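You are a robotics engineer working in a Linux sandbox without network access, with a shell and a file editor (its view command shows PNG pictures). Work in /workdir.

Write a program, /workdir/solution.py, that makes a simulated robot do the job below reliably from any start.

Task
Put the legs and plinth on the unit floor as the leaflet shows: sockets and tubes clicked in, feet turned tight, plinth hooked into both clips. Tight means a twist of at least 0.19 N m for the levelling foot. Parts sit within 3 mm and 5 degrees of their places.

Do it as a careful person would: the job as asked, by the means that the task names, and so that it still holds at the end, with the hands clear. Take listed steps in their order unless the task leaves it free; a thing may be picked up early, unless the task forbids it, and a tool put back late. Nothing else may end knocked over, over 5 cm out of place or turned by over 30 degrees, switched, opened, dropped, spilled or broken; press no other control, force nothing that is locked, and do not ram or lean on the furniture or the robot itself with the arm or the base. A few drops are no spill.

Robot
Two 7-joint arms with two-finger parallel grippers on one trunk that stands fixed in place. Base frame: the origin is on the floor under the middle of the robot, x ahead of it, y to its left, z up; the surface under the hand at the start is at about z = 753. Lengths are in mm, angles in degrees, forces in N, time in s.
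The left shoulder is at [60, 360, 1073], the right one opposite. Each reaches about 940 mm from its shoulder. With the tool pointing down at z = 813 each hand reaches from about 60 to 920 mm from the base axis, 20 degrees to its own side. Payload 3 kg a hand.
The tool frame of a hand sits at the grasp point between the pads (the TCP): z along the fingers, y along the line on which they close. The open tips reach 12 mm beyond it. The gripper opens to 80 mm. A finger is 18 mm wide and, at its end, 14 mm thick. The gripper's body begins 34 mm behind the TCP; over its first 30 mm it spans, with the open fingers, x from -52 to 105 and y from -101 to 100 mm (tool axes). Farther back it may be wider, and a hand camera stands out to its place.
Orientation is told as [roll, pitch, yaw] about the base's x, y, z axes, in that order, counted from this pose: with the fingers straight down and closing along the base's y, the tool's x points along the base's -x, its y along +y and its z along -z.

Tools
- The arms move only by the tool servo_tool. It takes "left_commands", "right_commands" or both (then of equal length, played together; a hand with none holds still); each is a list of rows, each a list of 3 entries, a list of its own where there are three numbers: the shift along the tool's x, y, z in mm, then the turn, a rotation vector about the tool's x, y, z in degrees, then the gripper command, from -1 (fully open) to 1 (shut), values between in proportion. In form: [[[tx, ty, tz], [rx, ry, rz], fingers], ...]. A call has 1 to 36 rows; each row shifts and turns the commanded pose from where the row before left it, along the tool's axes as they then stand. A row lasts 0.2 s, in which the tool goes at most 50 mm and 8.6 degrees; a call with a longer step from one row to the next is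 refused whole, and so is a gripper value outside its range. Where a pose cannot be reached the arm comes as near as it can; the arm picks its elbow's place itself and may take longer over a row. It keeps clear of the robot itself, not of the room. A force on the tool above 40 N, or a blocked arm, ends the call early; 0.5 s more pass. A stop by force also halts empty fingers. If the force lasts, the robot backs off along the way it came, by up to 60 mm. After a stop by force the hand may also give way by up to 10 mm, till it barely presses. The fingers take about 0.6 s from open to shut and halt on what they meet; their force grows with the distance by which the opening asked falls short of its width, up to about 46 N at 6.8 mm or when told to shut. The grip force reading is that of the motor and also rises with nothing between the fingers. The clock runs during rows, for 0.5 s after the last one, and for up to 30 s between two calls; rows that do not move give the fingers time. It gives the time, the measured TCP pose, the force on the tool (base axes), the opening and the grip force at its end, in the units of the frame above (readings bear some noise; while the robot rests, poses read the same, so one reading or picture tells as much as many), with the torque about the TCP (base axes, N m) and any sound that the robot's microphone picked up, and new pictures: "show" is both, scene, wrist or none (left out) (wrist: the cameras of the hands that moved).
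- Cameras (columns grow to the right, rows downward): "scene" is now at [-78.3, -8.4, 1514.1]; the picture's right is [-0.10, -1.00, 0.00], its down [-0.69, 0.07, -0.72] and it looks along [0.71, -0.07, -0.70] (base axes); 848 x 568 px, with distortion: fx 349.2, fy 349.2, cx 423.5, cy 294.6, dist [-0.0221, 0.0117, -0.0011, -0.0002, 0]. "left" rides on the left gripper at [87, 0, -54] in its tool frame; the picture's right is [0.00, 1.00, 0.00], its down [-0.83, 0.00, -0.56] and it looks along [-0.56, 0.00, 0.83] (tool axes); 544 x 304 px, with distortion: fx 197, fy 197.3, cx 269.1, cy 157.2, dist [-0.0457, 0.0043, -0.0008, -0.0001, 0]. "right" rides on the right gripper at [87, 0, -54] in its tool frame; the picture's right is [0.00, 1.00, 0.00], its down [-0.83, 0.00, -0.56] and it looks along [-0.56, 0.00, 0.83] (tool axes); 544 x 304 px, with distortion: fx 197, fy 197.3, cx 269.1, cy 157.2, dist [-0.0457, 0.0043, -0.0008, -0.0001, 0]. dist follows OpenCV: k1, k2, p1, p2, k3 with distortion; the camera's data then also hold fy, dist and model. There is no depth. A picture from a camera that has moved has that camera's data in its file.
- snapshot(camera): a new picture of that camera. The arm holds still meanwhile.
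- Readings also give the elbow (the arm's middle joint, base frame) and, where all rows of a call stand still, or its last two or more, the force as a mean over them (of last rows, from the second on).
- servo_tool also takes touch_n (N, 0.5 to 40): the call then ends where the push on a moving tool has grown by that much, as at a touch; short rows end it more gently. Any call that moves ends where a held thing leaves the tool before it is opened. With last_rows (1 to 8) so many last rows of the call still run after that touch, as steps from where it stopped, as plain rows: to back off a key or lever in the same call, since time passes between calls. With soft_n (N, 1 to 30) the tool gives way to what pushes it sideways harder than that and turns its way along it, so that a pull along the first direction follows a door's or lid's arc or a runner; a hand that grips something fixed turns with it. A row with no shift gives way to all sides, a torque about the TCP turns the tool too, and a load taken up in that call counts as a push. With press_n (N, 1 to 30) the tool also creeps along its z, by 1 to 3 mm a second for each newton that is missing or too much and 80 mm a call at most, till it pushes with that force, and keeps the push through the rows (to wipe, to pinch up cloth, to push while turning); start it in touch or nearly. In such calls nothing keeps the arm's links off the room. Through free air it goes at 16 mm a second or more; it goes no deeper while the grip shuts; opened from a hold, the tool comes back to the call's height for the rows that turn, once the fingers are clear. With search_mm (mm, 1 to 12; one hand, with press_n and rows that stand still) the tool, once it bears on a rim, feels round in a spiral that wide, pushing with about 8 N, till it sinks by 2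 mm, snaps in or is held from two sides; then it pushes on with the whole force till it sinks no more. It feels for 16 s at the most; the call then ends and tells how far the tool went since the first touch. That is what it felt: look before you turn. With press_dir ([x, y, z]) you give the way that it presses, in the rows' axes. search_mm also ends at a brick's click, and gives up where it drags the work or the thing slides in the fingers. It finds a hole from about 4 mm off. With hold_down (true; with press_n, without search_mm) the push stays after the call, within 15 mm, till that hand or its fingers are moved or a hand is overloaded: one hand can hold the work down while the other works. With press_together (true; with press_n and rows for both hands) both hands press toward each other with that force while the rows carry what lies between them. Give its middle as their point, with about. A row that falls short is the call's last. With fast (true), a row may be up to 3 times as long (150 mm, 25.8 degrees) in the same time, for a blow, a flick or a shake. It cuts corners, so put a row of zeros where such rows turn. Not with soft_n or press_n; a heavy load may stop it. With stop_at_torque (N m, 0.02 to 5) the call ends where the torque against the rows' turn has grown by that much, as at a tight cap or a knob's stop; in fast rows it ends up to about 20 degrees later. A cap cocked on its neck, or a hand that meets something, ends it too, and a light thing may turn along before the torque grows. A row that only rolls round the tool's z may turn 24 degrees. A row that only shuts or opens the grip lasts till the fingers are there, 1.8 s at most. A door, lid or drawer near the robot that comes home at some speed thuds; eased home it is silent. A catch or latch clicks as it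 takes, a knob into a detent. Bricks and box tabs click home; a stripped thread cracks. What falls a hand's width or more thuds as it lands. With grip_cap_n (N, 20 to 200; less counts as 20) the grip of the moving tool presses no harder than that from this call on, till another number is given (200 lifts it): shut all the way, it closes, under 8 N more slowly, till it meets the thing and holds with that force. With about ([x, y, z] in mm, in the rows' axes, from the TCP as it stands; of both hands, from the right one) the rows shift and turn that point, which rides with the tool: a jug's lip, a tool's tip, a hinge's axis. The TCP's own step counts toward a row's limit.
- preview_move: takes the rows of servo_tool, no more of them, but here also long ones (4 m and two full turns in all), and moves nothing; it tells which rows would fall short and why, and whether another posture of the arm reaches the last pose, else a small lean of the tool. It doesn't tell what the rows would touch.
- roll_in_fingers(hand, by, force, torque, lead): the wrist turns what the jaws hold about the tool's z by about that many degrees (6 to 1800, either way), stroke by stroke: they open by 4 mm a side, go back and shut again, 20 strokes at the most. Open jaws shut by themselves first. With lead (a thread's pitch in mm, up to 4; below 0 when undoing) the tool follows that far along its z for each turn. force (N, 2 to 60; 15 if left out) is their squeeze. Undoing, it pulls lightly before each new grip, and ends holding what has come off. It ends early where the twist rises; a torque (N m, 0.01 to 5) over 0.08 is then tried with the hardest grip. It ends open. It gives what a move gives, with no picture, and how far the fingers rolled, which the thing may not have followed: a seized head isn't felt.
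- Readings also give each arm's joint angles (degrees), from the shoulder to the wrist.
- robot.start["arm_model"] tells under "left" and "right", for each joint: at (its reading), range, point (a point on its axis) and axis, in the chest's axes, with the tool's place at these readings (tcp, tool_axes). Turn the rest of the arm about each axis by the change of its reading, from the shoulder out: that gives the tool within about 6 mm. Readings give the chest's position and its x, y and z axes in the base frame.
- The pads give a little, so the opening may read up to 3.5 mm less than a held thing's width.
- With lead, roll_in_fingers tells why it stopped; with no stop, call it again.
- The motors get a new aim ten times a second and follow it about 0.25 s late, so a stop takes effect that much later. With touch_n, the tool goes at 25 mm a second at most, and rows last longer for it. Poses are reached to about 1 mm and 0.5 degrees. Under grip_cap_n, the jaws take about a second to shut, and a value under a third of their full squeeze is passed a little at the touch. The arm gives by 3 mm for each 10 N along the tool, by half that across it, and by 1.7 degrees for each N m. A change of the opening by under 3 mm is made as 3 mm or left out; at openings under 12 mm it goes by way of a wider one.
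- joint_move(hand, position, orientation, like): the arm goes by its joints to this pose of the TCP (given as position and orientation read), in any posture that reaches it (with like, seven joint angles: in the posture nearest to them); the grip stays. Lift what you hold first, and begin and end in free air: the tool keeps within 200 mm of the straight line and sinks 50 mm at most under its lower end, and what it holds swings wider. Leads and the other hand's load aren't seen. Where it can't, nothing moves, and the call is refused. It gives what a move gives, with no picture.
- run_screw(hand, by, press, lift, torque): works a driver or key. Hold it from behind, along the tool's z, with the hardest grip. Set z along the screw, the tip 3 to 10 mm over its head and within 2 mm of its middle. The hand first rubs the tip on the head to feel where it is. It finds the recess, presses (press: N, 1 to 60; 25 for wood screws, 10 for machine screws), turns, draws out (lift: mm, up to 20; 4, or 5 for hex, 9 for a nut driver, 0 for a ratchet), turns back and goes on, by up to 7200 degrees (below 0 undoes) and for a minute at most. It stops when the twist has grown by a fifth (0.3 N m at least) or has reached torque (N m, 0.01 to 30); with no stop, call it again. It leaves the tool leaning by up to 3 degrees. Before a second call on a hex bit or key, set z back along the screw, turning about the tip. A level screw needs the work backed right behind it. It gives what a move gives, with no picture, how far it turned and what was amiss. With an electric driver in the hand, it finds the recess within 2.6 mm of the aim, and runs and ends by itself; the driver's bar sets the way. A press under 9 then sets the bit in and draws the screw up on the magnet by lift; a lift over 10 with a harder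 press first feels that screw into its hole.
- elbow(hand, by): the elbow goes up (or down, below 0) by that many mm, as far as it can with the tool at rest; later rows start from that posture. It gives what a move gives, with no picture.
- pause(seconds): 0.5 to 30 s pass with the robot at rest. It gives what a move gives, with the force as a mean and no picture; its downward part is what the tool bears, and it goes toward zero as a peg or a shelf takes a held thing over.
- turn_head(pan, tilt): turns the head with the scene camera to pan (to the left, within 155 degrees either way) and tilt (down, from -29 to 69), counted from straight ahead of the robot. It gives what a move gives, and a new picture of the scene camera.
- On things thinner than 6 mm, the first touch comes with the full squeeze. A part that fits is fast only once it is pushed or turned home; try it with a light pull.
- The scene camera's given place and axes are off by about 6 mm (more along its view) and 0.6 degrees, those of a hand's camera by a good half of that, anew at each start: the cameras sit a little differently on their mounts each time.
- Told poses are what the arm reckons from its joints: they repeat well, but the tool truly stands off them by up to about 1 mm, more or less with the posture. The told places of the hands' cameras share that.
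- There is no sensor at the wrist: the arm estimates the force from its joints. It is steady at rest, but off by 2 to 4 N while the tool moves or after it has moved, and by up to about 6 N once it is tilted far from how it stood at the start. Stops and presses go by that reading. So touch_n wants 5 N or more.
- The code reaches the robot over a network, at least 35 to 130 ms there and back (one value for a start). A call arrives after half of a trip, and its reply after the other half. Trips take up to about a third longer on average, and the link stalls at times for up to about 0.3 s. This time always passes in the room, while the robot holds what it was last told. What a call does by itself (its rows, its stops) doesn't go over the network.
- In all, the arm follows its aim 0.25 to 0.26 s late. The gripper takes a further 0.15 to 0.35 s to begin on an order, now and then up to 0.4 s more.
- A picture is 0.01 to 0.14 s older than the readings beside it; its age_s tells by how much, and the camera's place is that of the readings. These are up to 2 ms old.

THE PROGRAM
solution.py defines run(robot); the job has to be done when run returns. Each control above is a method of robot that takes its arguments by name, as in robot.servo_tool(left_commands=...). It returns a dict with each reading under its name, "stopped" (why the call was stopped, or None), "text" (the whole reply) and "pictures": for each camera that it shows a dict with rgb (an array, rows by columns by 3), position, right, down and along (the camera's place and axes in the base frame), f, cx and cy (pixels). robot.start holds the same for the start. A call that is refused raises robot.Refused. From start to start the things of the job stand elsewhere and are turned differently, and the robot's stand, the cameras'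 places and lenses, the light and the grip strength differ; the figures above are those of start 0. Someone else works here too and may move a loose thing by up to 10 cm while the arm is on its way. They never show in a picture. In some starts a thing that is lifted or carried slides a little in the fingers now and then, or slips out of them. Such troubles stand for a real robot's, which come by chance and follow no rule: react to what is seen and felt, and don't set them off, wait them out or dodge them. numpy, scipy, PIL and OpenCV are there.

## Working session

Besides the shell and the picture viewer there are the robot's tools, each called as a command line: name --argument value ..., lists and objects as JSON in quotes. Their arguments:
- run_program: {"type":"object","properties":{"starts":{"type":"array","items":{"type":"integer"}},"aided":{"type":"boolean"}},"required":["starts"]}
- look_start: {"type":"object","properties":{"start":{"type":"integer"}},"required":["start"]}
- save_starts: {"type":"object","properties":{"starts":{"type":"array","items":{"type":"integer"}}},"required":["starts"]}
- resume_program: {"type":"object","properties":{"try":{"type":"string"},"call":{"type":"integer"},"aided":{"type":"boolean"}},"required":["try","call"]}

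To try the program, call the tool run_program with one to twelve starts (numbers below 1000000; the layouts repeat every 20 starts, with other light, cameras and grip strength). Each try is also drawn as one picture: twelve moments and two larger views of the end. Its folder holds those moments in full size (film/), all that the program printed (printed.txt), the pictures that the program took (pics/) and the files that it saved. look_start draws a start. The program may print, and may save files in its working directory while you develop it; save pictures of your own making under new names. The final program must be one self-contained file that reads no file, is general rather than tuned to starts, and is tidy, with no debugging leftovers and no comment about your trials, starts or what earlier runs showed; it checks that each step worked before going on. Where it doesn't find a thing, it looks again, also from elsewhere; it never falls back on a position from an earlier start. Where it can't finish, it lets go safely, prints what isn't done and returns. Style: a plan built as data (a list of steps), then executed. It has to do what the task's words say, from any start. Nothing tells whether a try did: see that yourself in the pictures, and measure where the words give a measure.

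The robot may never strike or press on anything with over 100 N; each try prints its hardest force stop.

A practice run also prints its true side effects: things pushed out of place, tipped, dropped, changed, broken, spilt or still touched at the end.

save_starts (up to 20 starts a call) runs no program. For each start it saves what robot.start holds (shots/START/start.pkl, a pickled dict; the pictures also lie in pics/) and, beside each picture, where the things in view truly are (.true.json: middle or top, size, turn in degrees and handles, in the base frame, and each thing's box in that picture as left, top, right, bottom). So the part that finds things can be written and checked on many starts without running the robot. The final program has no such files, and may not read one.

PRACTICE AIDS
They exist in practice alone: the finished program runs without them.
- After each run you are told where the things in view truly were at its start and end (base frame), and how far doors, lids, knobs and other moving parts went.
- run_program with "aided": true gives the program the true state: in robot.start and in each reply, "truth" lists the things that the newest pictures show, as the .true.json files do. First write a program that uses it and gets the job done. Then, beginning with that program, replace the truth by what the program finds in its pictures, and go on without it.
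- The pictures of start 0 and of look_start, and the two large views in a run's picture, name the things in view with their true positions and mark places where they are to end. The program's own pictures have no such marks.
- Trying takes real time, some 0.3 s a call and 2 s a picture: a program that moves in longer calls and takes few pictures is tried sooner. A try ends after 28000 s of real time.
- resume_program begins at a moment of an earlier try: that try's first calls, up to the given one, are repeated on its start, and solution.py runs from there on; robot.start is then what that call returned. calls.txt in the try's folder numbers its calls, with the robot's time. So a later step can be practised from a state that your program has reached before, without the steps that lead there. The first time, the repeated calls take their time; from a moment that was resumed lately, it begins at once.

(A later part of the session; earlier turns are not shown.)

```bash
cd /workdir && cat src/20_vision.py
```

```text
# ---------------------------------------------------------------------------- seeing

FOUND = 0.55                    # the least share of an outline that has to lie on edges of the picture
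CONFIRMED = 0.33                # the same for a thing that is where it is expected
CLEARLY = 0.1                   # by how much a less likely pose has to suit the pictures better
FREE = (5, 5, 3, 4, 4, 10)      # the freedoms of a fit: along and about x, y, z
SLIDING, SHIFTING = (5, 5, 0, 0, 0, 10), (3, 3, 0, 0, 0, 0)
DIRECTIONS = circle(1, count=16)


class Trouble(Exception):
    """A step did not go as planned."""


def ramp(values, zero, one):
    return np.clip((values - zero) / (one - zero), 0, 1)


class Camera:
    """What has been learnt about a camera: how it shows white, and how it sits off its told place."""

    def __init__(self):
        self.white, self.fix = None, np.eye(4)


class View:
    def __init__(self, picture, camera, fingers=()):
        self.camera = camera
        self.matrix = np.array([[picture["f"], 0, picture["cx"]], [0, picture.get("fy", picture["f"]), picture["cy"]],
                                [0, 0, 1]])
        axes = np.column_stack([picture["right"], picture["down"], picture["along"]])
        self.told = frame(picture["position"], Rotation.from_matrix(axes).as_matrix())
        distortion = np.array(picture.get("dist", [0.0] * 5))
        self.rgb = cv2.undistort(picture["rgb"].astype(np.float32), self.matrix, distortion)
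        self.blind = np.full(self.rgb.shape[:2], np.inf, np.float32)
        for corners in fingers:
            self.paint(self.blind, corners, 0)
        self.blind = cv2.erode(self.blind, np.ones((3, 3)))

    @property
    def pose(self):
        return self.told @ self.camera.fix

    def project(self, points, pose=None):
        """Columns and rows of points, and their depths."""
        pose = self.pose if pose is None else pose
        scaled = (points - pose[:3, 3]) @ (pose[:3, :3] @ self.matrix.T)
        depth = np.maximum(scaled[..., 2], 5.0)
        return scaled[..., :2] / depth[..., None], scaled[..., 2]

    def paint(self, image, corners, value):
        pixels, depth = self.project(corners)
        if depth.min() > 5:
            hull = cv2.convexHull(np.round(pixels).astype(np.int32))
            mask = cv2.fillConvexPoly(np.zeros(image.shape, np.uint8), hull, 1)
            np.minimum(image, value, out=image, where=mask > 0)

    def colours(self, pixels):
        return np.stack([sample(self.rgb[..., channel], pixels, np.nan) for channel in range(3)], axis=-1)

    def likeness(self, colour):
        """For each pixel, from 0 to 1: how much it looks like that colour."""
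        rgb = cv2.GaussianBlur(self.rgb, (0, 0), 0.7) / self.camera.white.astype(np.float32)
        light = rgb.mean(axis=2)
        red, warm = (rgb[..., 0] - rgb[..., 1]) / (light + 0.05), (rgb[..., 0] - rgb[..., 2]) / (light + 0.05)
        reddish = ramp(red, 0.35, 0.65) * ramp(warm / np.maximum(red, 0.1), 1.7, 1.4)
        if colour == "red":
            return reddish
        if colour == "black":
            return ramp(light + 0.2 * warm, 0.45, 0.3) * (1 - reddish)
        plain = ramp(warm, 0.42, 0.25)
        if colour == "grey":
            return plain * ramp(light, 0.12, 0.24) * ramp(light + 2.5 * np.minimum(warm, 0.02), 1.0, 0.7)
        zero, one = {"dark": (0.8, 0.64), "white": (0.4, 0.6), "paper": (0.12, 0.26)}[colour]
        return plain * ramp(light, zero, one)


def sample(image, pixels, outside=0.0):
    return map_coordinates(image, [pixels[..., 1], pixels[..., 0]], order=1, cval=outside)


class Sight:
    """A view made ready to look for things of one colour among the other, known ones."""

    def __init__(self, view, colour, others):
        self.view, self.colour, self.likeness, self.response_cache = view, colour, view.likeness(colour), {}
        self.cover = np.minimum(view.blind, 1e4)        # for each pixel, the depth beyond which nothing is seen
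        for body in others:
            for solid in body.shape.solids:
                corners = carry(body.pose, solid.corners)
                depth = view.project(corners.mean(axis=0))[1] - 6
                view.paint(self.cover, corners, 0 if body.shape.colour == colour else depth)
        self.cover = cv2.erode(self.cover, np.ones((5, 5)))

    def shows(self, points):
        pixels, depth = self.view.project(points)
        return pixels, (depth > 5) & (depth < sample(self.cover, pixels.round()))

    def outline(self, body):
        """Points of a body on its outline, and the outward directions there."""
        points, outward, hulls = [], [], []
        for solid in body.shape.solids:
            corners = carry(body.pose, solid.corners)
            pixels = self.view.project(corners)[0]
            first = cv2.convexHull(pixels.astype(np.float32), returnPoints=False).ravel()
            second = np.roll(first, -1)
            sides = pixels[second] - pixels[first]
            normals, ends = unit(sides + 1e-9)[:, ::-1] * (1, -1), np.cumsum(length(sides))
            stations = np.linspace(0, ends[-1], int(np.clip(ends[-1] / 3, 8, 70)), endpoint=False)
            side = np.searchsorted(ends, stations, side="right")
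            back = ((ends[side] - stations) / length(sides)[side])[:, None]
            points.append(back * corners[first[side]] + (1 - back) * corners[second[side]])
            outward.append(normals[side])
            hulls.append((normals, (normals * pixels[first]).sum(axis=1)))
        points, outward = np.vstack(points), np.vstack(outward)
        beside = self.view.project(points)[0] + 1.5 * outward
        keep = np.all([(beside @ normals.T - offsets).max(axis=1) > 0 for normals, offsets in hulls], axis=0)
        keep &= points[:, 2] > body.ground - 1.5
        return points[keep], outward[keep]

    def borders(self, inside, outside):
        """How well the colours on the two sides of an edge suit the outline of the sought thing."""
        return inside * (1 - (0.35 if self.colour == "grey" else 0.75) * outside)

    @cached_property
    def sharp_responses(self):
        """For each outward direction and pixel, from 0 to 255: how much it looks like an outline."""
        smooth = cv2.GaussianBlur(self.view.rgb, (0, 0), 0.8) / self.view.camera.white.astype(np.float32)
        down, right = np.gradient(smooth, axis=(0, 1))
        slopes = [length(right * x + down * y) for x, y, _ in DIRECTIONS[:len(DIRECTIONS) // 2].tolist()] * 2
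        responses = []
        for k, direction in enumerate(DIRECTIONS):
            step = np.round(2.4 * direction[1::-1]).astype(int)
            sides = np.roll(self.likeness, step, (0, 1)), np.roll(self.likeness, -step, (0, 1))
            response = ramp(slopes[k] - slopes[k - len(slopes) // 4], 0.01, 0.05) * self.borders(*sides)
            responses.append(np.round(255 * response).astype(np.uint8))
        return responses

    def responses(self, slack):
        """The same for an outline within slack pixels."""
        if slack not in self.response_cache:
            disc = cv2.getStructuringElement(cv2.MORPH_ELLIPSE, (2 * slack + 1,) * 2)
            self.response_cache[slack] = np.array([cv2.blur(cv2.dilate(response, disc), (slack | 1,) * 2)
                                                   for response in self.sharp_responses])
        return self.response_cache[slack]

    def support(self, body, shifts, slack_mm):
        """For each shift of the body: how much of its outline the picture bears out, and how much of it shows."""
        points, outward = self.outline(body)
        pixels, shown = self.shows(points + shifts[:, None])
        slack = slack_mm * self.view.matrix[0, 0] / length(body.middle - self.view.pose[:3, 3])
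        responses = self.responses(int(np.clip(np.round(slack), 1, 10)))
        columns, rows = np.moveaxis(np.round(pixels * shown[..., None]).astype(int), -1, 0)
        borne = responses[np.argmax(outward @ DIRECTIONS[:, :2].T, axis=1), rows, columns] / 255
        return (borne * shown).sum(axis=1), shown.sum(axis=1) + 0.1 * len(points) + 1

    def edges(self, body, reach):
        """The outline's points that show, their outward directions, the edges that lie nearest, their strengths."""
        points, outward = self.outline(body)
        pixels, shown = self.shows(points)
        points, outward, pixels = points[shown], outward[shown], pixels[shown]
        offsets = np.arange(-reach - 2.5, reach + 2.6, 0.5)
        line = pixels[:, None] + outward[:, None] * offsets[:, None]
        colours, likeness = self.view.colours(line) / self.view.camera.white, sample(self.likeness, line)
        offsets = offsets[5:-5]
        slope = np.nan_to_num(length(colours[:, 6:-4] - colours[:, 4:-6]))
        fitting = self.borders(likeness[:, :-10], likeness[:, 10:])
        best = np.argmax(np.sqrt(slope) * fitting * (1 - 0.4 * (offsets / reach) ** 2), axis=1)
        near = np.abs(offsets - offsets[best, None]) <= 2
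        weights = near * np.maximum(slope - 0.6 * (near * slope).max(axis=1, keepdims=True), 0) + 1e-9 * near
        found = (weights * offsets).sum(axis=1) / weights.sum(axis=1)
        strength = (ramp(slope, 0.015, 0.045) * ramp(fitting, 0.1, 0.55))[np.arange(len(best)), best]
        return points, outward, pixels + outward * found[:, None], strength


def shift_onto(body, sights, shifts, slack_mm):
    """Moves the body by that one of the shifts which suits the pictures best, and tells how well."""
    borne, shown = np.sum([sight.support(body, shifts, slack_mm) for sight in sights], axis=0)
    best = np.argmax(borne / shown)
    body.pose = shifted(body.pose, shifts[best])
    return borne[best] / shown[best]


def fit(body, sights, freedom, axes=np.eye(3)):
    """Draws the body onto the edges in the pictures, and tells the share of its outline that then lies on them.

    Its freedom is how far it may be off, along and about the given axes."""
    start, pivot, freedom = body.pose, body.middle, np.array(freedom, float)

    def motion(amounts):
        move = amounts * freedom
        return frame(pivot + axes @ move[:3], turn(axes @ move[3:], 1)) @ frame(-pivot)

    def misses(amounts, marks, since):
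        step = motion(amounts) @ inverse(motion(since))
        return np.concatenate([((sight.view.project(carry(step, points))[0] - edge) * outward).sum(axis=1)
                               for sight, (points, outward, edge, _) in zip(sights, marks)])

    amounts = np.zeros(6)
    for reach in (6, 4, 3, 2):
        marks, since = [sight.edges(body, reach) for sight in sights], amounts
        strength = np.concatenate([mark[3] for mark in marks])
        amounts = least_squares(lambda a: np.r_[strength * np.arcsinh(misses(a, marks, since) / (0.25 * reach)) / 2, a],
                                amounts, method="lm", ftol=1e-3).x
        body.pose = motion(amounts) @ start
    return float((strength * ramp(np.abs(misses(amounts, marks, since)), 1.8, 0.8)).sum() / (len(strength) + 10))


def coloured_share(sights, points):
    """For each row of points: the share of those in view that have the sought colour."""
    total, count = 0, 0
    for sight in sights:
        pixels, shown = sight.shows(points)
        total, count = total + shown * sample(sight.likeness, pixels), count + shown
    return total.sum(axis=-1) / np.maximum(count.sum(axis=-1), points.shape[-2] / 2)


def likely_spots(sights, area, heights, size):
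    """Places in the area where the sought colour shows from all sides, the clearest first."""
    step = size / 8
    points = grid(spaced(area[0][0], area[1][0], step), spaced(area[0][1], area[1][1], step), heights)
    total, count = 0, 0
    for sight in sights:
        pixels, shown = sight.shows(points)
        total, count = total + shown * sample(sight.likeness, pixels), count + shown
    share = gaussian_filter(total / np.maximum(count, min(2, len(sights))), (3, 3, 0), mode="constant").max(axis=2)
    peaks = (share == maximum_filter(share, 7)) & (share > 0.25)
    return points[peaks][np.argsort(-share[peaks]), 0, :2]


def match(body, sights, freedom, axes=np.eye(3)):
    """Fits the body, and tells from 0 to 1 how well the pictures bear it out."""
    return (fit(body, sights, freedom, axes) + shift_onto(body, sights, np.zeros((1, 3)), 0)) / 2


def best_match(guesses, sights, spread, freedom, axes=np.eye(3)):
    """Of some guesses at one thing, each up to spread off along the first two axes, the best and how good it is."""
    ticks = np.linspace(-spread, spread, 11)
    shifts = grid(ticks, ticks, [0]).reshape(-1, 3) @ axes.T
    guesses = sorted(guesses, key=lambda guess: -shift_onto(guess, sights, shifts, spread / 8))[:14]
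    guesses = sorted(guesses, key=lambda guess: -shift_onto(guess, sights, shifts / 4, spread / 24))[:5]
    scores = [match(guess, sights, freedom, axes) for guess in guesses]
    return guesses[int(np.argmax(scores))], max(scores)


def match_expected(guesses, sights, spread, freedom, axes=np.eye(3), share=0.3):
    """As best_match, but keeps to the first guess, with a share of the freedom, unless another is clearly better."""
    expected = guesses[0].at(guesses[0].pose)
    quality = match(expected, sights, share * np.array(freedom), axes)
    other, better = best_match(guesses, sights, spread, freedom, axes)
    return (other, better) if better > quality + CLEARLY else (expected, quality)


def right_way_round(body, sights):
    """Flips a body whose outline is nearly the same both ways, where its dark marks say so."""
    def evidence(pose):
        total = 0.0
        for sight in sights:
            light = sight.view.rgb.mean(axis=2)
            points, outward = sight.outline(body)
            pixels, shown = sight.shows(points)
            for point, facing in body.shape.dark_marks:
                mark = carry(pose, point)
                pixel, seen = sight.shows(mark[None])
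                squareness = (pose[:3, :3] @ facing) @ unit(sight.view.pose[:3, 3] - mark)
                if seen[0] and squareness > 0.25 and shown.any():
                    own = np.median(sample(light, (pixels - 2.5 * outward)[shown]))
                    total += squareness * (0.75 - sample(light, pixel)[0] / own)
        return total

    if body.shape.dark_marks:
        body.pose = max(body.pose, body.pose @ body.shape.flip, key=evidence)


def settle(body, sights, levels):
    """Puts a body in the nearest of its ways to lie, unless the pictures clearly show it otherwise."""
    shape, middle, axes = body.shape, body.middle, body.pose[:3, :3]
    yaw = heading(axes[:, 2] if shape.round or shape.tilts[0] else axes[:, 0])
    if shape.round:
        axes = turn(Z, yaw) @ turn(Y, body.tilt)
        body.pose = frame(middle - axes @ shape.middle, axes)
    ways = [way for way in ways_to_lie(shape, middle[:2], levels, [yaw]) if abs(way.tilt - body.tilt) < 20]
    if ways:
        way, settled = best_match(ways, sights, 0.3 * shape.size, SLIDING)
        if settled > max(FOUND, match(body, sights, FREE) - 2 * CLEARLY):
            body.pose, body.ground = way.pose, way.ground


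def ways_to_lie(shape, spot, levels, yaws=None):
    """The poses that a loose thing may have at a spot: in its tray, or at rest on a top of one of the levels."""
    ways = [Body(shape, shape.resting((*spot, levels[0] - shape.sunk)), levels[0])] if shape.sunk else []
    for level, tilt in itertools.product(levels, shape.tilts):
        turns = [180] if shape.round and tilt % 180 == 0 else yaws or shape.yaws
        ways += [Body(shape, shape.resting((*spot, level), tilt, yaw), level) for yaw in turns]
    return ways


def find(shapes, views, known, area, levels, guesses=()):
    """What the views show of these shapes, all of one colour, in an area or at the guesses; as (quality, body)."""
    sights = [Sight(view, shapes[0].colour, known) for view in views]
    size = shapes[0].size
    heights = np.add(levels, 0.45 * np.ptp(shapes[0].corners[:, 2]))
    found = [best_match(list(guesses), sights, 6, FREE)] if guesses else []
    for spot in likely_spots(sights, area, heights, size)[:14]:
        if all(quality < FOUND or body.distance(np.array([*spot, body.middle[2]])) > 5 for body, quality in found):
            ways = [way for shape in shapes for way in ways_to_lie(shape, spot, levels)]
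            found += [best_match(list(alike), sights, 0.55 * size, FREE)
                      for _, alike in itertools.groupby(sorted(ways, key=Body.is_toppled), Body.is_toppled)]
    ranked = [(quality - CLEARLY * body.is_toppled(), body) for body, quality in found if quality > FOUND]
    kept = []
    for quality, body in sorted(ranked, key=lambda entry: -entry[0]):
        if all(length(body.middle - other.middle) > 0.8 * size for _, other in kept):
            right_way_round(body, sights)
            settle(body, sights, levels)
            kept.append((quality, body))
    return kept


def white_of(views, floor):
    if not views:
        raise Trouble("no camera gets over the unit floor")
    points = carry(floor.pose, grid(spaced(-100, 100, 20), spaced(-100, 100, 20), [0]).reshape(-1, 3))
    return np.nanmedian(np.vstack([view.colours(view.project(points)[0]) for view in views]), axis=0)


def calibrate(views, floor):
    """Corrects the floor's pose on its level and the cameras' mounts together, till all views agree on the holes."""
    sights = [Sight(view, "dark", []) for view in views]
    ticks = spaced(-56, 56, 4)
    shifts = grid(ticks, ticks, [0]).reshape(-1, 3)
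    rough = max((Body(HOLE_PATTERN, spun(floor.pose, yaw)) for yaw in (0, 90)),
                key=lambda pattern: shift_onto(pattern, sights, shifts, 5)).pose
    marks = []
    for sight, place in itertools.product(sights, HOLES.values()):
        hole, quality = best_match([Body(HOLE, rough @ frame(place))], [sight], 10, SHIFTING)
        if quality > FOUND:
            marks.append((sight.view, place, sight.view.project(hole.middle)[0]))
    cameras = list(dict.fromkeys(view.camera for view in views))
    if any(sum(view.camera is camera for view, _, _ in marks) < 10 for camera in cameras):
        raise Trouble("the holes of the floor do not show")

    def misses(amounts):
        floor.pose = spun(shifted(rough, (*amounts[:2], 0)), amounts[2])
        mounts = amounts[3:].reshape(-1, 6)
        for camera, mount in zip(cameras, mounts):
            camera.fix = frame(3 * mount[:3], turn(mount[3:], 0.4))
        return np.r_[np.concatenate([np.arcsinh((view.project(carry(floor.pose, place))[0] - pixel) / 0.4)
                                     for view, place, pixel in marks]), mounts.ravel()]

    solved = least_squares(misses, np.zeros(3 + 6 * len(cameras)))
    if np.median(np.abs(misses(solved.x))) > 1.5:
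        raise Trouble("the views do not agree on the holes of the floor")

    # The holes look the same turned half round; the floor's edges tell the plinth's side, where the margin is wide.
    sights = [Sight(view, "white", []) for view in views]
    half_round = frame(2 * HOLE_PATTERN.middle * (1, 1, 0), turn(Z, 180))
    floor.pose = max(floor.pose, floor.pose @ half_round,
                     key=lambda pose: shift_onto(floor.at(pose), sights, np.zeros((1, 3)), 2))
```

```bash
cd /workdir && cat src/50_moves.py src/60_steps.py
```

```text
# ---------------------------------------------------------------------------- taking and putting

HOVER = 36.0                                        # how high over a part or a place the hand stops to look
FREE_SPOTS = ((-14, 0, 0), (-45, 0, 0), (30, 0, 0), (-14, 45, 0), (-14, -45, 0))    # on the floor, between the legs


@dataclass
class Move:
    arm: Arm
    part: Body
    grip: Grip
    goal: np.ndarray                                # the pose that the part is taken to
    fits: bool                                      # that pose is its place, not a rest on the floor

    def is_possible(self):
        pick = [] if self.arm.held else [self.part.pose @ self.grip.pose]
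        return self.arm.cell.use(self.arm).can_reach(*pick, self.goal @ self.grip.pose)


def rests(cell, shape):
    """Poses on the floor in which a part can be left for a new grip, with their costs: the more upright the better."""
    return [(tilt / 3 + index / 2 + (0 if shape.round else abs(wrap(yaw)) / 15),
             shape.resting(spot, tilt, yaw + heading(cell.floor.pose[:3, 0])))
            for index, spot in enumerate(carry(cell.floor.pose, FREE_SPOTS))
            for tilt in shape.tilts + shape.drops for yaw in ALL_ROUND]


def moves(cell, parts, others, seats=None):
    """The ways to take one of the parts to one of the seats, or else to a rest, that have room among the others.

    The least awkward ones come first."""
    goals = [(0, seat) for seat in seats] if seats else rests(cell, parts[0].shape)
    options, roomy = [], {}
    for arm, part in itertools.product(cell.arms, parts):
        usable = [arm.grip] if arm.held is part else [] if cell.other(arm).held is part else part.shape.grips
        usable = [grip for grip in usable if grip.fits or not seats]
        holds = np.array([grip.pose for grip in usable]).reshape(-1, 4, 4)
        picks, puts = part.pose @ holds, np.array([pose for _, pose in goals]) @ holds[:, None]
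        level = np.abs(picks[:, 2, 1]) < 0.1        # the fingers close level
        taking = np.where(arm.held is part, 0, np.where(level, arm.strain(picks), np.inf))
        putting = np.where(np.abs(puts[..., 2, 1]) < 0.2, arm.strain(puts), np.inf)
        costs = taking[:, None] + putting + [cost if tilt_of(pose) < part.tilt + 5 else np.inf for cost, pose in goals]
        options += [(costs[i, j], Move(arm, part, usable[i], goals[j][1], bool(seats)))
                    for i, j in np.argwhere(np.isfinite(costs))]

    def has_room(move, pose, bodies):
        key = (move.arm, move.grip.opening, pose.round(1).tobytes(), len(bodies))
        if key not in roomy:
            poses = [shifted(pose, Z * rise) for rise in (0, 18, 36, 60)]
            roomy[key] = move.arm.room(poses, move.grip.opening, bodies) > 6.5
        return roomy[key]

    for _, move in sorted(options, key=lambda option: option[0]):
        part, pick = move.part, move.part.pose @ move.grip.pose
        bodies = [body for body in others if body is not part]
        untried = all(max(map(length, difference(pick, tried))) > 20 for tried in cell.missed)
        can_take = move.arm.held is part or (untried and has_room(move, pick, bodies + [part]))
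        if can_take and has_room(move, move.goal @ move.grip.pose, bodies):
            in_the_way = [body for body in bodies if body in (cell.loose if seats else cell.things)]
            if clearance(carry(move.goal, part.shape.surface), in_the_way) > (2 if seats else 8):
                yield move


def choose_move(cell, parts, seats):
    """Straight to a seat if a grip suits both ends of the way. Else to a rest that brings the part nearer to that."""
    others = cell.boards + cell.things

    def onward(move, seats):
        return moves(cell, [move.part.at(move.goal)], [body for body in others if body is not move.part], seats)

    def rights(move):
        return tilt_of(move.goal) < move.part.tilt - 20

    def rights_next(move):
        return any(map(rights, itertools.islice(onward(move, None), 1)))

    to_rests = {}
    for move in moves(cell, parts, others) if not any(moves(cell, parts, others, seats)) else ():
        to_rests.setdefault(move.goal.tobytes(), move)
        if len(to_rests) == 40:
            break
    for candidates in (moves(cell, parts, others, seats),
                       (move for move in to_rests.values() if any(onward(move, seats))),
                       filter(rights, to_rests.values()),
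                       filter(rights_next, to_rests.values()),
                       to_rests.values()):
        move = next(filter(Move.is_possible, itertools.islice(candidates, 40)), None)
        if move:
            return move


def grasp(cell, arm, part, grip):
    """From above a part: goes down with open fingers and shuts them on it."""
    pick = part.pose @ grip.pose
    cell.missed.append(pick)
    arm.glide(shifted(pick, Z * (HOVER - 8)), pick, row_mm=12)
    arm.set_opening(0)
    if abs(arm.read("opening") - grip.width) > 3.5:
        arm.set_opening(grip.opening)
        cell.lose(part, f"the fingers did not get hold of the {part.shape.name}")
    cell.missed.clear()
    cell.last_arm, cell.taken_from = arm, part.pose
    slid = difference(pick, arm.pose)[0] * (1, 0, 1)            # closing fingers leave no error along their own line
    arm.held, arm.grip, part.ground = part, replace(grip, pose=grip.pose @ frame(slid)), -np.inf


def take(cell, move):
    """Looks whether the part is still there, grips it and lifts it."""
    arm, part, grip = cell.use(move.arm), move.part, move.grip
    cell.in_work = part
    arm.set_opening(grip.opening)
    arm.travel(shifted(part.pose @ grip.pose, Z * HOVER))
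    seen = cell.measure(part, [arm.look()])
    if seen is None or length(part.at(seen).middle - part.middle) > 8:
        cell.lose(part, f"the {part.shape.name} is no longer where it was")
    part.pose = seen
    grasp(cell, arm, part, grip)
    arm.glide(shifted(arm.aim, Z * HOVER))


def measure_grip(cell, arm, views):
    """Sees how the held part lies in the fingers: it may have slid along them or tipped between them."""
    part, tool = arm.held, arm.pose
    axes = axes_along(tool[:3, 1], np.cross(part.pose[:3, 2], tool[:3, 1]))
    guesses = [part.at(tool @ frame(axes=turn(Y, tip)) @ inverse(arm.grip.pose)) for tip in (0, -12, 12, -24, 24)]
    if part.shape is PLINTH:
        guesses += [part.at(part.pose @ frame(Y * slide)) for slide in range(-80, 81, 16)]
    matcher = best_match if part.shape is PLINTH else match_expected
    seen, quality = matcher(guesses, cell.sights(part, views), 10, (4, 4, 1.5, 0, 5, 5), axes)
    if quality < CONFIRMED:
        raise Trouble(f"cannot see how the {part.shape.name} lies in the hand")
    part.pose, arm.grip = seen.pose, replace(arm.grip, pose=inverse(seen.pose) @ tool)


def release(arm):
    arm.ease()
    arm.held = None
    arm.set_opening(arm.grip.opening)
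    arm.glide(shifted(arm.aim, Z * HOVER))


def lay_down(cell, move):
    arm = move.arm
    arm.travel(shifted(move.goal @ arm.grip.pose, Z * HOVER))
    arm.glide(shifted(move.goal @ arm.grip.pose, Z * 10))
    arm.feel(14)
    move.part.ground = cell.levels[0]
    move.part.pose[2, 3] = move.goal[2, 3]
    release(arm)


def let_go(cell):
    """Lays down what is held, on the floor or else where it came from."""
    for arm in cell.arms:
        if arm.held:
            back = Move(arm, arm.held, arm.grip, cell.taken_from, fits=False)
            lay_down(cell, next(moves(cell, [arm.held], cell.boards + cell.things), back))


def fetch(cell, shape, seats):
    """Takes a part for one of these poses, if need be by way of rests on the floor, and returns its last move."""
    for _ in range(8):
        cell.search_for_lost()
        parts = [part for part in cell.loose if part.shape is shape]
        move = choose_move(cell, [cell.in_work], seats) if cell.in_work in parts else None
        if not move and not any(arm.held for arm in cell.arms):
            move = choose_move(cell, parts, seats)
        if not move:
            raise Trouble(f"there is no way to take a {shape.name} to its place")
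        if not move.arm.held:
            take(cell, move)
        if move.fits:
            return move
        lay_down(cell, move)
        cell.inspect(move.part)
    raise Trouble(f"no grip on the {shape.name} suits its place")


# ---------------------------------------------------------------------------- the steps

TAKES = {TUBE: SOCKET, CLIP: TUBE, FOOT: TUBE}      # what each part goes into or onto
EYE_LEAD = 20                   # a clip starts turned back by this much, since its leg turns once the foot is tight
THREAD, THREAD_MM = 1440, 12    # the foot's thread from first bite to its end, in degrees and in mm
TIGHT = 0.19                    # N m
FIRM_PUSH, LONG_STROKE = 30, 285
PLAY = 9                        # how far a part may seem off its place when its leg leans
FOOT_GRIP = FOOT.grips[0]


def offer(cell, shape, corner, yaw=0):
    """Brings a part to just above its place, lined up by one picture of both. Returns the arm."""
    seat = spun(cell.seat(shape, corner), yaw)
    move = fetch(cell, shape, [spun(seat, spin) for spin in ALL_ROUND] if shape.round else [seat])
    arm = move.arm
    taker = cell.fitted[TAKES[shape], corner] if shape in TAKES else Body(HOLE, seat)
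    arm.travel(shifted(move.goal @ arm.grip.pose, Z * (shape.entry + (16 if shape in TAKES else 44))))
    views = [arm.look()]
    measure_grip(cell, arm, views)
    seen = cell.measure(taker, views, 4, SHIFTING)
    goal = shifted(move.goal, 0 if seen is None else (seen - taker.pose)[:3, 3]) @ arm.grip.pose
    arm.glide(shifted(goal, Z * (shape.entry + 12)), shifted(goal, Z * (shape.entry + 4)))
    cell.heard = ""
    return arm


def above_seat(cell, part, corner):
    return part.pose[2, 3] - cell.seat(part.shape, corner)[2, 3]


def lower(cell, arm, corner, rise=0.0):
    """Lets the held part sink in, to that rise over its seat, under a light push. On a rim, it feels for the way."""
    arm.sink(8)
    if above_seat(cell, arm.held, corner) > (arm.held.shape.entry + rise) / 2:
        arm.press(8, search_mm=7)


def leave(cell, arm, corner, rise=0.0):
    """Lets go of a part and looks whether it stays in its place, or by that rise above it."""
    part = arm.held
    release(arm)
    seat = shifted(cell.seat(part.shape, corner), Z * rise)
    part.pose = frame(seat[:3, 3], turn(Z, heading(part.pose[:3, 0])))
    for stations in ((), CLOSE_BY):
        views = arm.look_round(part.middle, stations) or [arm.look()]
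        seen = cell.measure(part, views, 6, (3, 3, 3, 0, 0, 5))
        if seen is not None and length((seen - seat)[:3, 3]) < PLAY:
            part.pose = frame(seat[:3, 3], seen[:3, :3])
            return cell.note_fitted(part, corner)
    cell.lose(part, f"the {part.shape.name} is not in its place")


def is_there(cell, shape, corner, rise=0.0):
    """Tells whether a part that was lost lies in this place, or by that rise above it, and if so leaves it there."""
    cell.search_for_lost()
    place = shifted(cell.seat(shape, corner), Z * rise)
    for part in cell.loose:
        if part.shape is shape and all(arm.held is not part for arm in cell.arms):
            if length((part.pose - place)[:3, 3]) < PLAY and part.tilt < 10:
                part.pose = frame(place[:3, 3], turn(Z, heading(part.pose[:3, 0])))
                cell.note_fitted(part, corner)
                return True
    return False


def click_in(cell, shape, corner):
    if "snap" in cell.heard and is_there(cell, shape, corner):
        return
    arm = offer(cell, shape, corner)
    lower(cell, arm, corner)
    for push in (lambda: arm.push(FIRM_PUSH), lambda: arm.press(FIRM_PUSH, search_mm=3),
                 lambda: arm.push(FIRM_PUSH), lambda: arm.feel(15, 40)):
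        if "snap" not in cell.heard:
            push()
    if "snap" not in cell.heard:
        raise Trouble(f"the {shape.name} did not click in")
    leave(cell, arm, corner)


def slip_on_clip(cell, corner):
    if is_there(cell, CLIP, corner):
        return
    arm = offer(cell, CLIP, corner, EYE_LEAD)
    lower(cell, arm, corner)
    for force in (8, 20):
        if above_seat(cell, arm.held, corner) > 3:
            arm.sink(force)
    if above_seat(cell, arm.held, corner) > 5:
        raise Trouble("the clip did not slide down to the collar")
    leave(cell, arm, corner)


def start_foot(cell, corner):
    """Sets a foot on its thread. One that has got there already stays: a pull on it would take the tube along."""
    if is_there(cell, FOOT, corner, THREAD_MM):
        return
    arm = offer(cell, FOOT, corner)
    lower(cell, arm, corner, THREAD_MM)
    if above_seat(cell, arm.held, corner) > THREAD_MM + 3:
        arm.push(15)
    if above_seat(cell, arm.held, corner) > THREAD_MM + 8:
        raise Trouble("the foot does not go into the tube")
    leave(cell, arm, corner, THREAD_MM)


def reach_for_foot(cell, corner):
    """Brings the open fingers of the nearer hand round a foot. Returns the arm."""
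    foot = cell.fitted[FOOT, corner]
    arm = cell.nearest_arm(foot.middle)
    arm.set_opening(FOOT_GRIP.opening)
    arm.travel(arm.posed(carry(foot.pose, FOOT_GRIP.pose[:3, 3] + Z * HOVER)))
    arm.glide(shifted(arm.aim, -Z * HOVER), row_mm=12)
    return arm


def grip_foot(cell, arm, corner, twist):
    """With the open fingers round a foot: turns the hand to that twist, and grips the foot right over its hole."""
    arm.roll(twist - arm.twist(arm.aim))
    arm.glide(arm.posed(carry(cell.fitted[FOOT, corner].pose, FOOT_GRIP.pose[:3, 3]), twist=twist))
    arm.set_opening(0)
    if abs(arm.read("opening") - FOOT_GRIP.width) > 3.5:
        arm.set_opening(FOOT_GRIP.opening)
        raise Trouble("the fingers did not get hold of the foot")


def leave_plumb(cell, arm, corner):
    """A leg has play in its socket. Two grips across each other set it plumb; then the hand rises and looks."""
    first = np.clip(arm.twist(arm.aim), arm.twist_range[0] + 90, arm.twist_range[1])
    for twist in (first, first - 90):
        grip_foot(cell, arm, corner, twist)
        arm.set_opening(FOOT_GRIP.opening)
    arm.glide(shifted(arm.aim, Z * HOVER))
    foot = cell.fitted[FOOT, corner]
    seen = cell.measure(foot, [arm.look()], 6, (3, 3, 6, 0, 0, 0))
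    if seen is None or above_seat(cell, foot.at(seen), corner) > 4:
        raise Trouble("the foot has not gone down")


def stroke(cell, arm, corner, degrees, force, **options):
    """Grips a foot and turns it clockwise under a push. Tells whether the twist stopped it."""
    foot, (low, high) = cell.fitted[FOOT, corner], arm.twist_range
    twist = np.clip(arm.twist(arm.aim), low, high - degrees)
    grip_foot(cell, arm, corner, twist)
    arm.press(force)
    stopped = arm.roll(degrees, press_n=force, **options)
    cell.turned[corner] += arm.twist(arm.pose) - twist
    foot.pose[2, 3] = cell.seat(FOOT, corner)[2, 3] + THREAD_MM * max(0, 1 - cell.turned[corner] / THREAD)
    arm.ease()
    arm.set_opening(FOOT_GRIP.opening)
    if stopped and "torque" not in stopped:
        raise Trouble(f"the turn of the foot was stopped ({stopped})")
    return bool(stopped)


def tighten(cell, corner):
    """Screws a foot down till the twist stops it. A firm push keeps the leg from turning along before that."""
    arm = reach_for_foot(cell, corner)
    while cell.turned[corner] < THREAD - 50:
        stroke(cell, arm, corner, min(LONG_STROKE, THREAD - 30 - cell.turned[corner]), 12)
    stops = (stroke(cell, arm, corner, degrees, FIRM_PUSH, row_degrees=6, stop_at_torque=TIGHT + margin)
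             for degrees, margin in ((60, 0.12), (200, 0.12), (200, 0.1), (200, 0.08), (200, 0.05)))
    if not any(stops):
        raise Trouble("the foot does not get tight")
    cell.turned[corner] = max(cell.turned[corner], THREAD)
    if corner not in PINS:                      # the legs with clips get this last turn when their clips are aimed
        stroke(cell, arm, corner, EYE_LEAD, FIRM_PUSH)
    leave_plumb(cell, arm, corner)


def see_eye(cell, corner, views):
    """How far the views show a clip's eye turned back from the plinth's side, or None where it does not show."""
    clip, forward = cell.fitted[CLIP, corner], cell.seat(CLIP, corner)
    sights = cell.sights(clip, views)
    poses = np.array([spun(forward, yaw) for yaw in range(0, 360, 6)])
    shares = coloured_share(sights, np.array([carry(pose, EYE_STALK) for pose in poses]))
    guesses = [clip.at(pose) for pose in poses[shares > max(0.6, shares.max() - 0.2)]]
    seen, quality = best_match(guesses, sights, 3, (3, 3, 0, 0, 0, 10)) if guesses else (None, 0)
    if quality > CONFIRMED:
        clip.pose = frame(forward[:3, 3], seen.pose[:3, :3])
        return wrap(heading(clip.pose[:3, 0]) - heading(forward[:3, 0]))


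def look_for_eye(cell, arm, corner):
    """Turns the hand over a foot till its camera sees the clip's eye from the side that it is on; as see_eye."""
    clip = cell.fitted[CLIP, corner]
    facing = np.clip(arm.twist(frame(arm.aim[:3, 3], axes_along(-Z, clip.pose[:3, 0]))), *arm.twist_range)
    for twist in (facing, *np.linspace(*arm.twist_range, 5)):
        arm.roll(twist - arm.twist(arm.aim))
        turned = see_eye(cell, corner, [arm.look()])
        if turned is not None and angle_between(clip.pose[:3, 0], arm.pose[:3, 0]) < 70:
            return turned
    raise Trouble("cannot see the clip's eye")


def aim_eye(cell, corner):
    """Turns the tight foot on, so that the leg and its clip follow, till the eye points to the plinth's side."""
    arm = reach_for_foot(cell, corner)
    for _ in range(12):
        lacking = (look_for_eye(cell, arm, corner) + 2) % 360 - 2
        if lacking < 1.5:
            leave_plumb(cell, arm, corner)
            return cell.aimed.add(corner)
        stroke(cell, arm, corner, min(LONG_STROKE, lacking), FIRM_PUSH)
    raise Trouble("the clip's eye does not come round to the plinth's side")


def look_at_end(cell, arm):
    """Views of the plinth's place at the end that is on this arm's side."""
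    target = carry(cell.seat(PLINTH, "front"), (-20, arm.side * 80, 60))
    return arm.look_round(target, [(210, 10, arm.side * twist) for twist in (-60, 45, 85, 120)])


def error_of(cell, views, corners):
    """How far the views show the sockets at these corners, which cannot move, off their places."""
    sockets = [cell.fitted[SOCKET, corner] for corner in corners]
    seen = [cell.measure(socket, views, 3, SHIFTING) for socket in sockets]
    shifts = [(pose - socket.pose)[:3, 3] for pose, socket in zip(seen, sockets) if pose is not None]
    return np.mean(shifts or [np.zeros(3)], axis=0)


def see_plinth(cell, plinth):
    """Looks at the plinth from both ends. Tells how far it is off its place, or None unless it is in both clips."""
    seat = cell.seat(PLINTH, "front")
    if any(arm.held for arm in cell.arms) or length((plinth.pose - seat)[:3, 3]) > PLAY:
        return None
    views = [view for arm in cell.arms for view in look_at_end(cell, cell.use(arm))]
    sights = cell.sights(plinth, views)
    guesses = [plinth.at(seat @ frame(Z * rise, turn(X, tip))) for rise in (0, 6, 12) for tip in (0, -3, 3)]
    seen, quality = best_match(guesses, sights, 10, FREE)
    if quality < CONFIRMED:
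        cell.lose(plinth, "the plinth is not in its place")
    for corner, pin in PINS.items():
        turned = see_eye(cell, corner, views)
        if turned is None or length(carry(cell.fitted[CLIP, corner].pose, EYE) - carry(seen.pose, pin)) > 7:
            plinth.pose = seen.pose
            return None
    seen.pose = frame((*seen.pose[:2, 3], seat[2, 3]), turn(Z, heading(seen.pose[:3, 0])))
    fit(seen, sights, (3, 3, 0, 0, 0, 2))
    return (seen.pose - seat)[:3, 3] - error_of(cell, views, PINS)


def lower_plinth(cell):
    """One hand carries the plinth; the other one's camera tells how it hangs in the fingers."""
    seat = cell.seat(PLINTH, "front")
    if cell.aimed != set(PINS):                 # a failed hooking may have turned the clips
        fetch(cell, PLINTH, [seat])
        let_go(cell)
        for corner in PINS:
            aim_eye(cell, corner)
    arm = fetch(cell, PLINTH, [seat]).arm
    watcher = cell.other(arm)
    arm.travel(shifted(seat @ arm.grip.pose, Z * (PLINTH.entry + 12)))
    views = look_at_end(cell, watcher)
    measure_grip(cell, arm, views)
    goal = shifted(seat, error_of(cell, views, ["front " + watcher.name]))
    watcher.park()
    arm.glide(shifted(goal @ arm.grip.pose, Z * (PLINTH.entry + 4)), within=0.6)
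    cell.aimed.clear()
    lower(cell, arm, "front")
    if above_seat(cell, arm.held, "front") > 5:
        raise Trouble("the plinth's pins did not go into the eyes")
    release(arm)


def shift_plinth(cell, plinth, shift):
    """Grips the hooked plinth as it was held before, and moves it within the play of its pins."""
    arm, goal = cell.use(cell.last_arm), shifted(plinth.pose, shift)
    arm.travel(shifted(plinth.pose @ arm.grip.pose, Z * HOVER))
    grasp(cell, arm, plinth, arm.grip)
    arm.glide(shifted(goal @ arm.grip.pose, 2 * Z), within=0.6)
    arm.sink(8)
    release(arm)


def hook_plinth(cell):
    for allowed in (1.4, 1.4, 1.6, 2.0, 2.5):
        cell.search_for_lost()
        plinth = next(part for part in cell.loose if part.shape is PLINTH)
        off = see_plinth(cell, plinth)
        if off is None:
            lower_plinth(cell)
        elif length(off) < allowed:
            return cell.note_fitted(plinth, "front")
        else:
            shift_plinth(cell, plinth, -off)
    raise Trouble("the plinth does not stay in its place")


def clear_hands(cell):
    for arm in cell.arms:
        arm.park()


def back_off(cell):
    """After a trouble: no push stays on, empty fingers open, and both hands rise out of the work."""
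    for arm in cell.arms:
        arm.ease()
        if not arm.held:
            arm.set_opening(max(arm.asked_opening, arm.read("opening") + 16))
        arm.aim = arm.pose
        if arm.aim[2, 3] < ROUGH_LEVEL + 180:
            arm.glide(shifted(arm.aim, Z * 45), row_mm=12)


# ---------------------------------------------------------------------------- the plan

TRIES = 6


@dataclass
class Step:
    text: str
    action: callable
    arguments: tuple = ()


PLAN = [Step("find the unit floor", find_floor),
        Step("find the parts", find_parts),
        *(Step(f"click in the {corner} socket", click_in, (SOCKET, corner)) for corner in HOLES),
        *(Step(f"click in the {corner} tube", click_in, (TUBE, corner)) for corner in HOLES),
        *(Step(f"slip a clip onto the {corner} tube", slip_on_clip, (corner,)) for corner in PINS),
        *(step for corner in HOLES for step in (Step(f"set the {corner} foot into its tube", start_foot, (corner,)),
                                                Step(f"turn the {corner} foot tight", tighten, (corner,)))),
        *(Step(f"aim the {corner} clip at the plinth's side", aim_eye, (corner,)) for corner in PINS),
        Step("hook the plinth into both clips", hook_plinth),
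        Step("take the hands clear", clear_hands)]
GIVING_UP = [Step("back off", back_off), Step("lay down what is held", let_go), PLAN[-1]]


def attempt(cell, step):
    for count in range(TRIES):
        try:
            if count:
                back_off(cell)
            step.action(cell, *step.arguments)
            return True
        except (Trouble, ValueError, cell.robot.Refused) as trouble:
            print(f"Trying to {step.text}: {trouble}.")
    return False


def run(robot):
    cell, undone = Cell(robot), []
    for index, step in enumerate(PLAN):
        if not attempt(cell, step):
            undone = PLAN[index:-1] + [step for step in GIVING_UP if not attempt(cell, step)]
            break
    if undone:
        print("Not done: " + "; ".join(step.text for step in undone) + ".")
    else:
        print("Done: sockets and tubes clicked in, feet tight, plinth hooked into both clips.")
```

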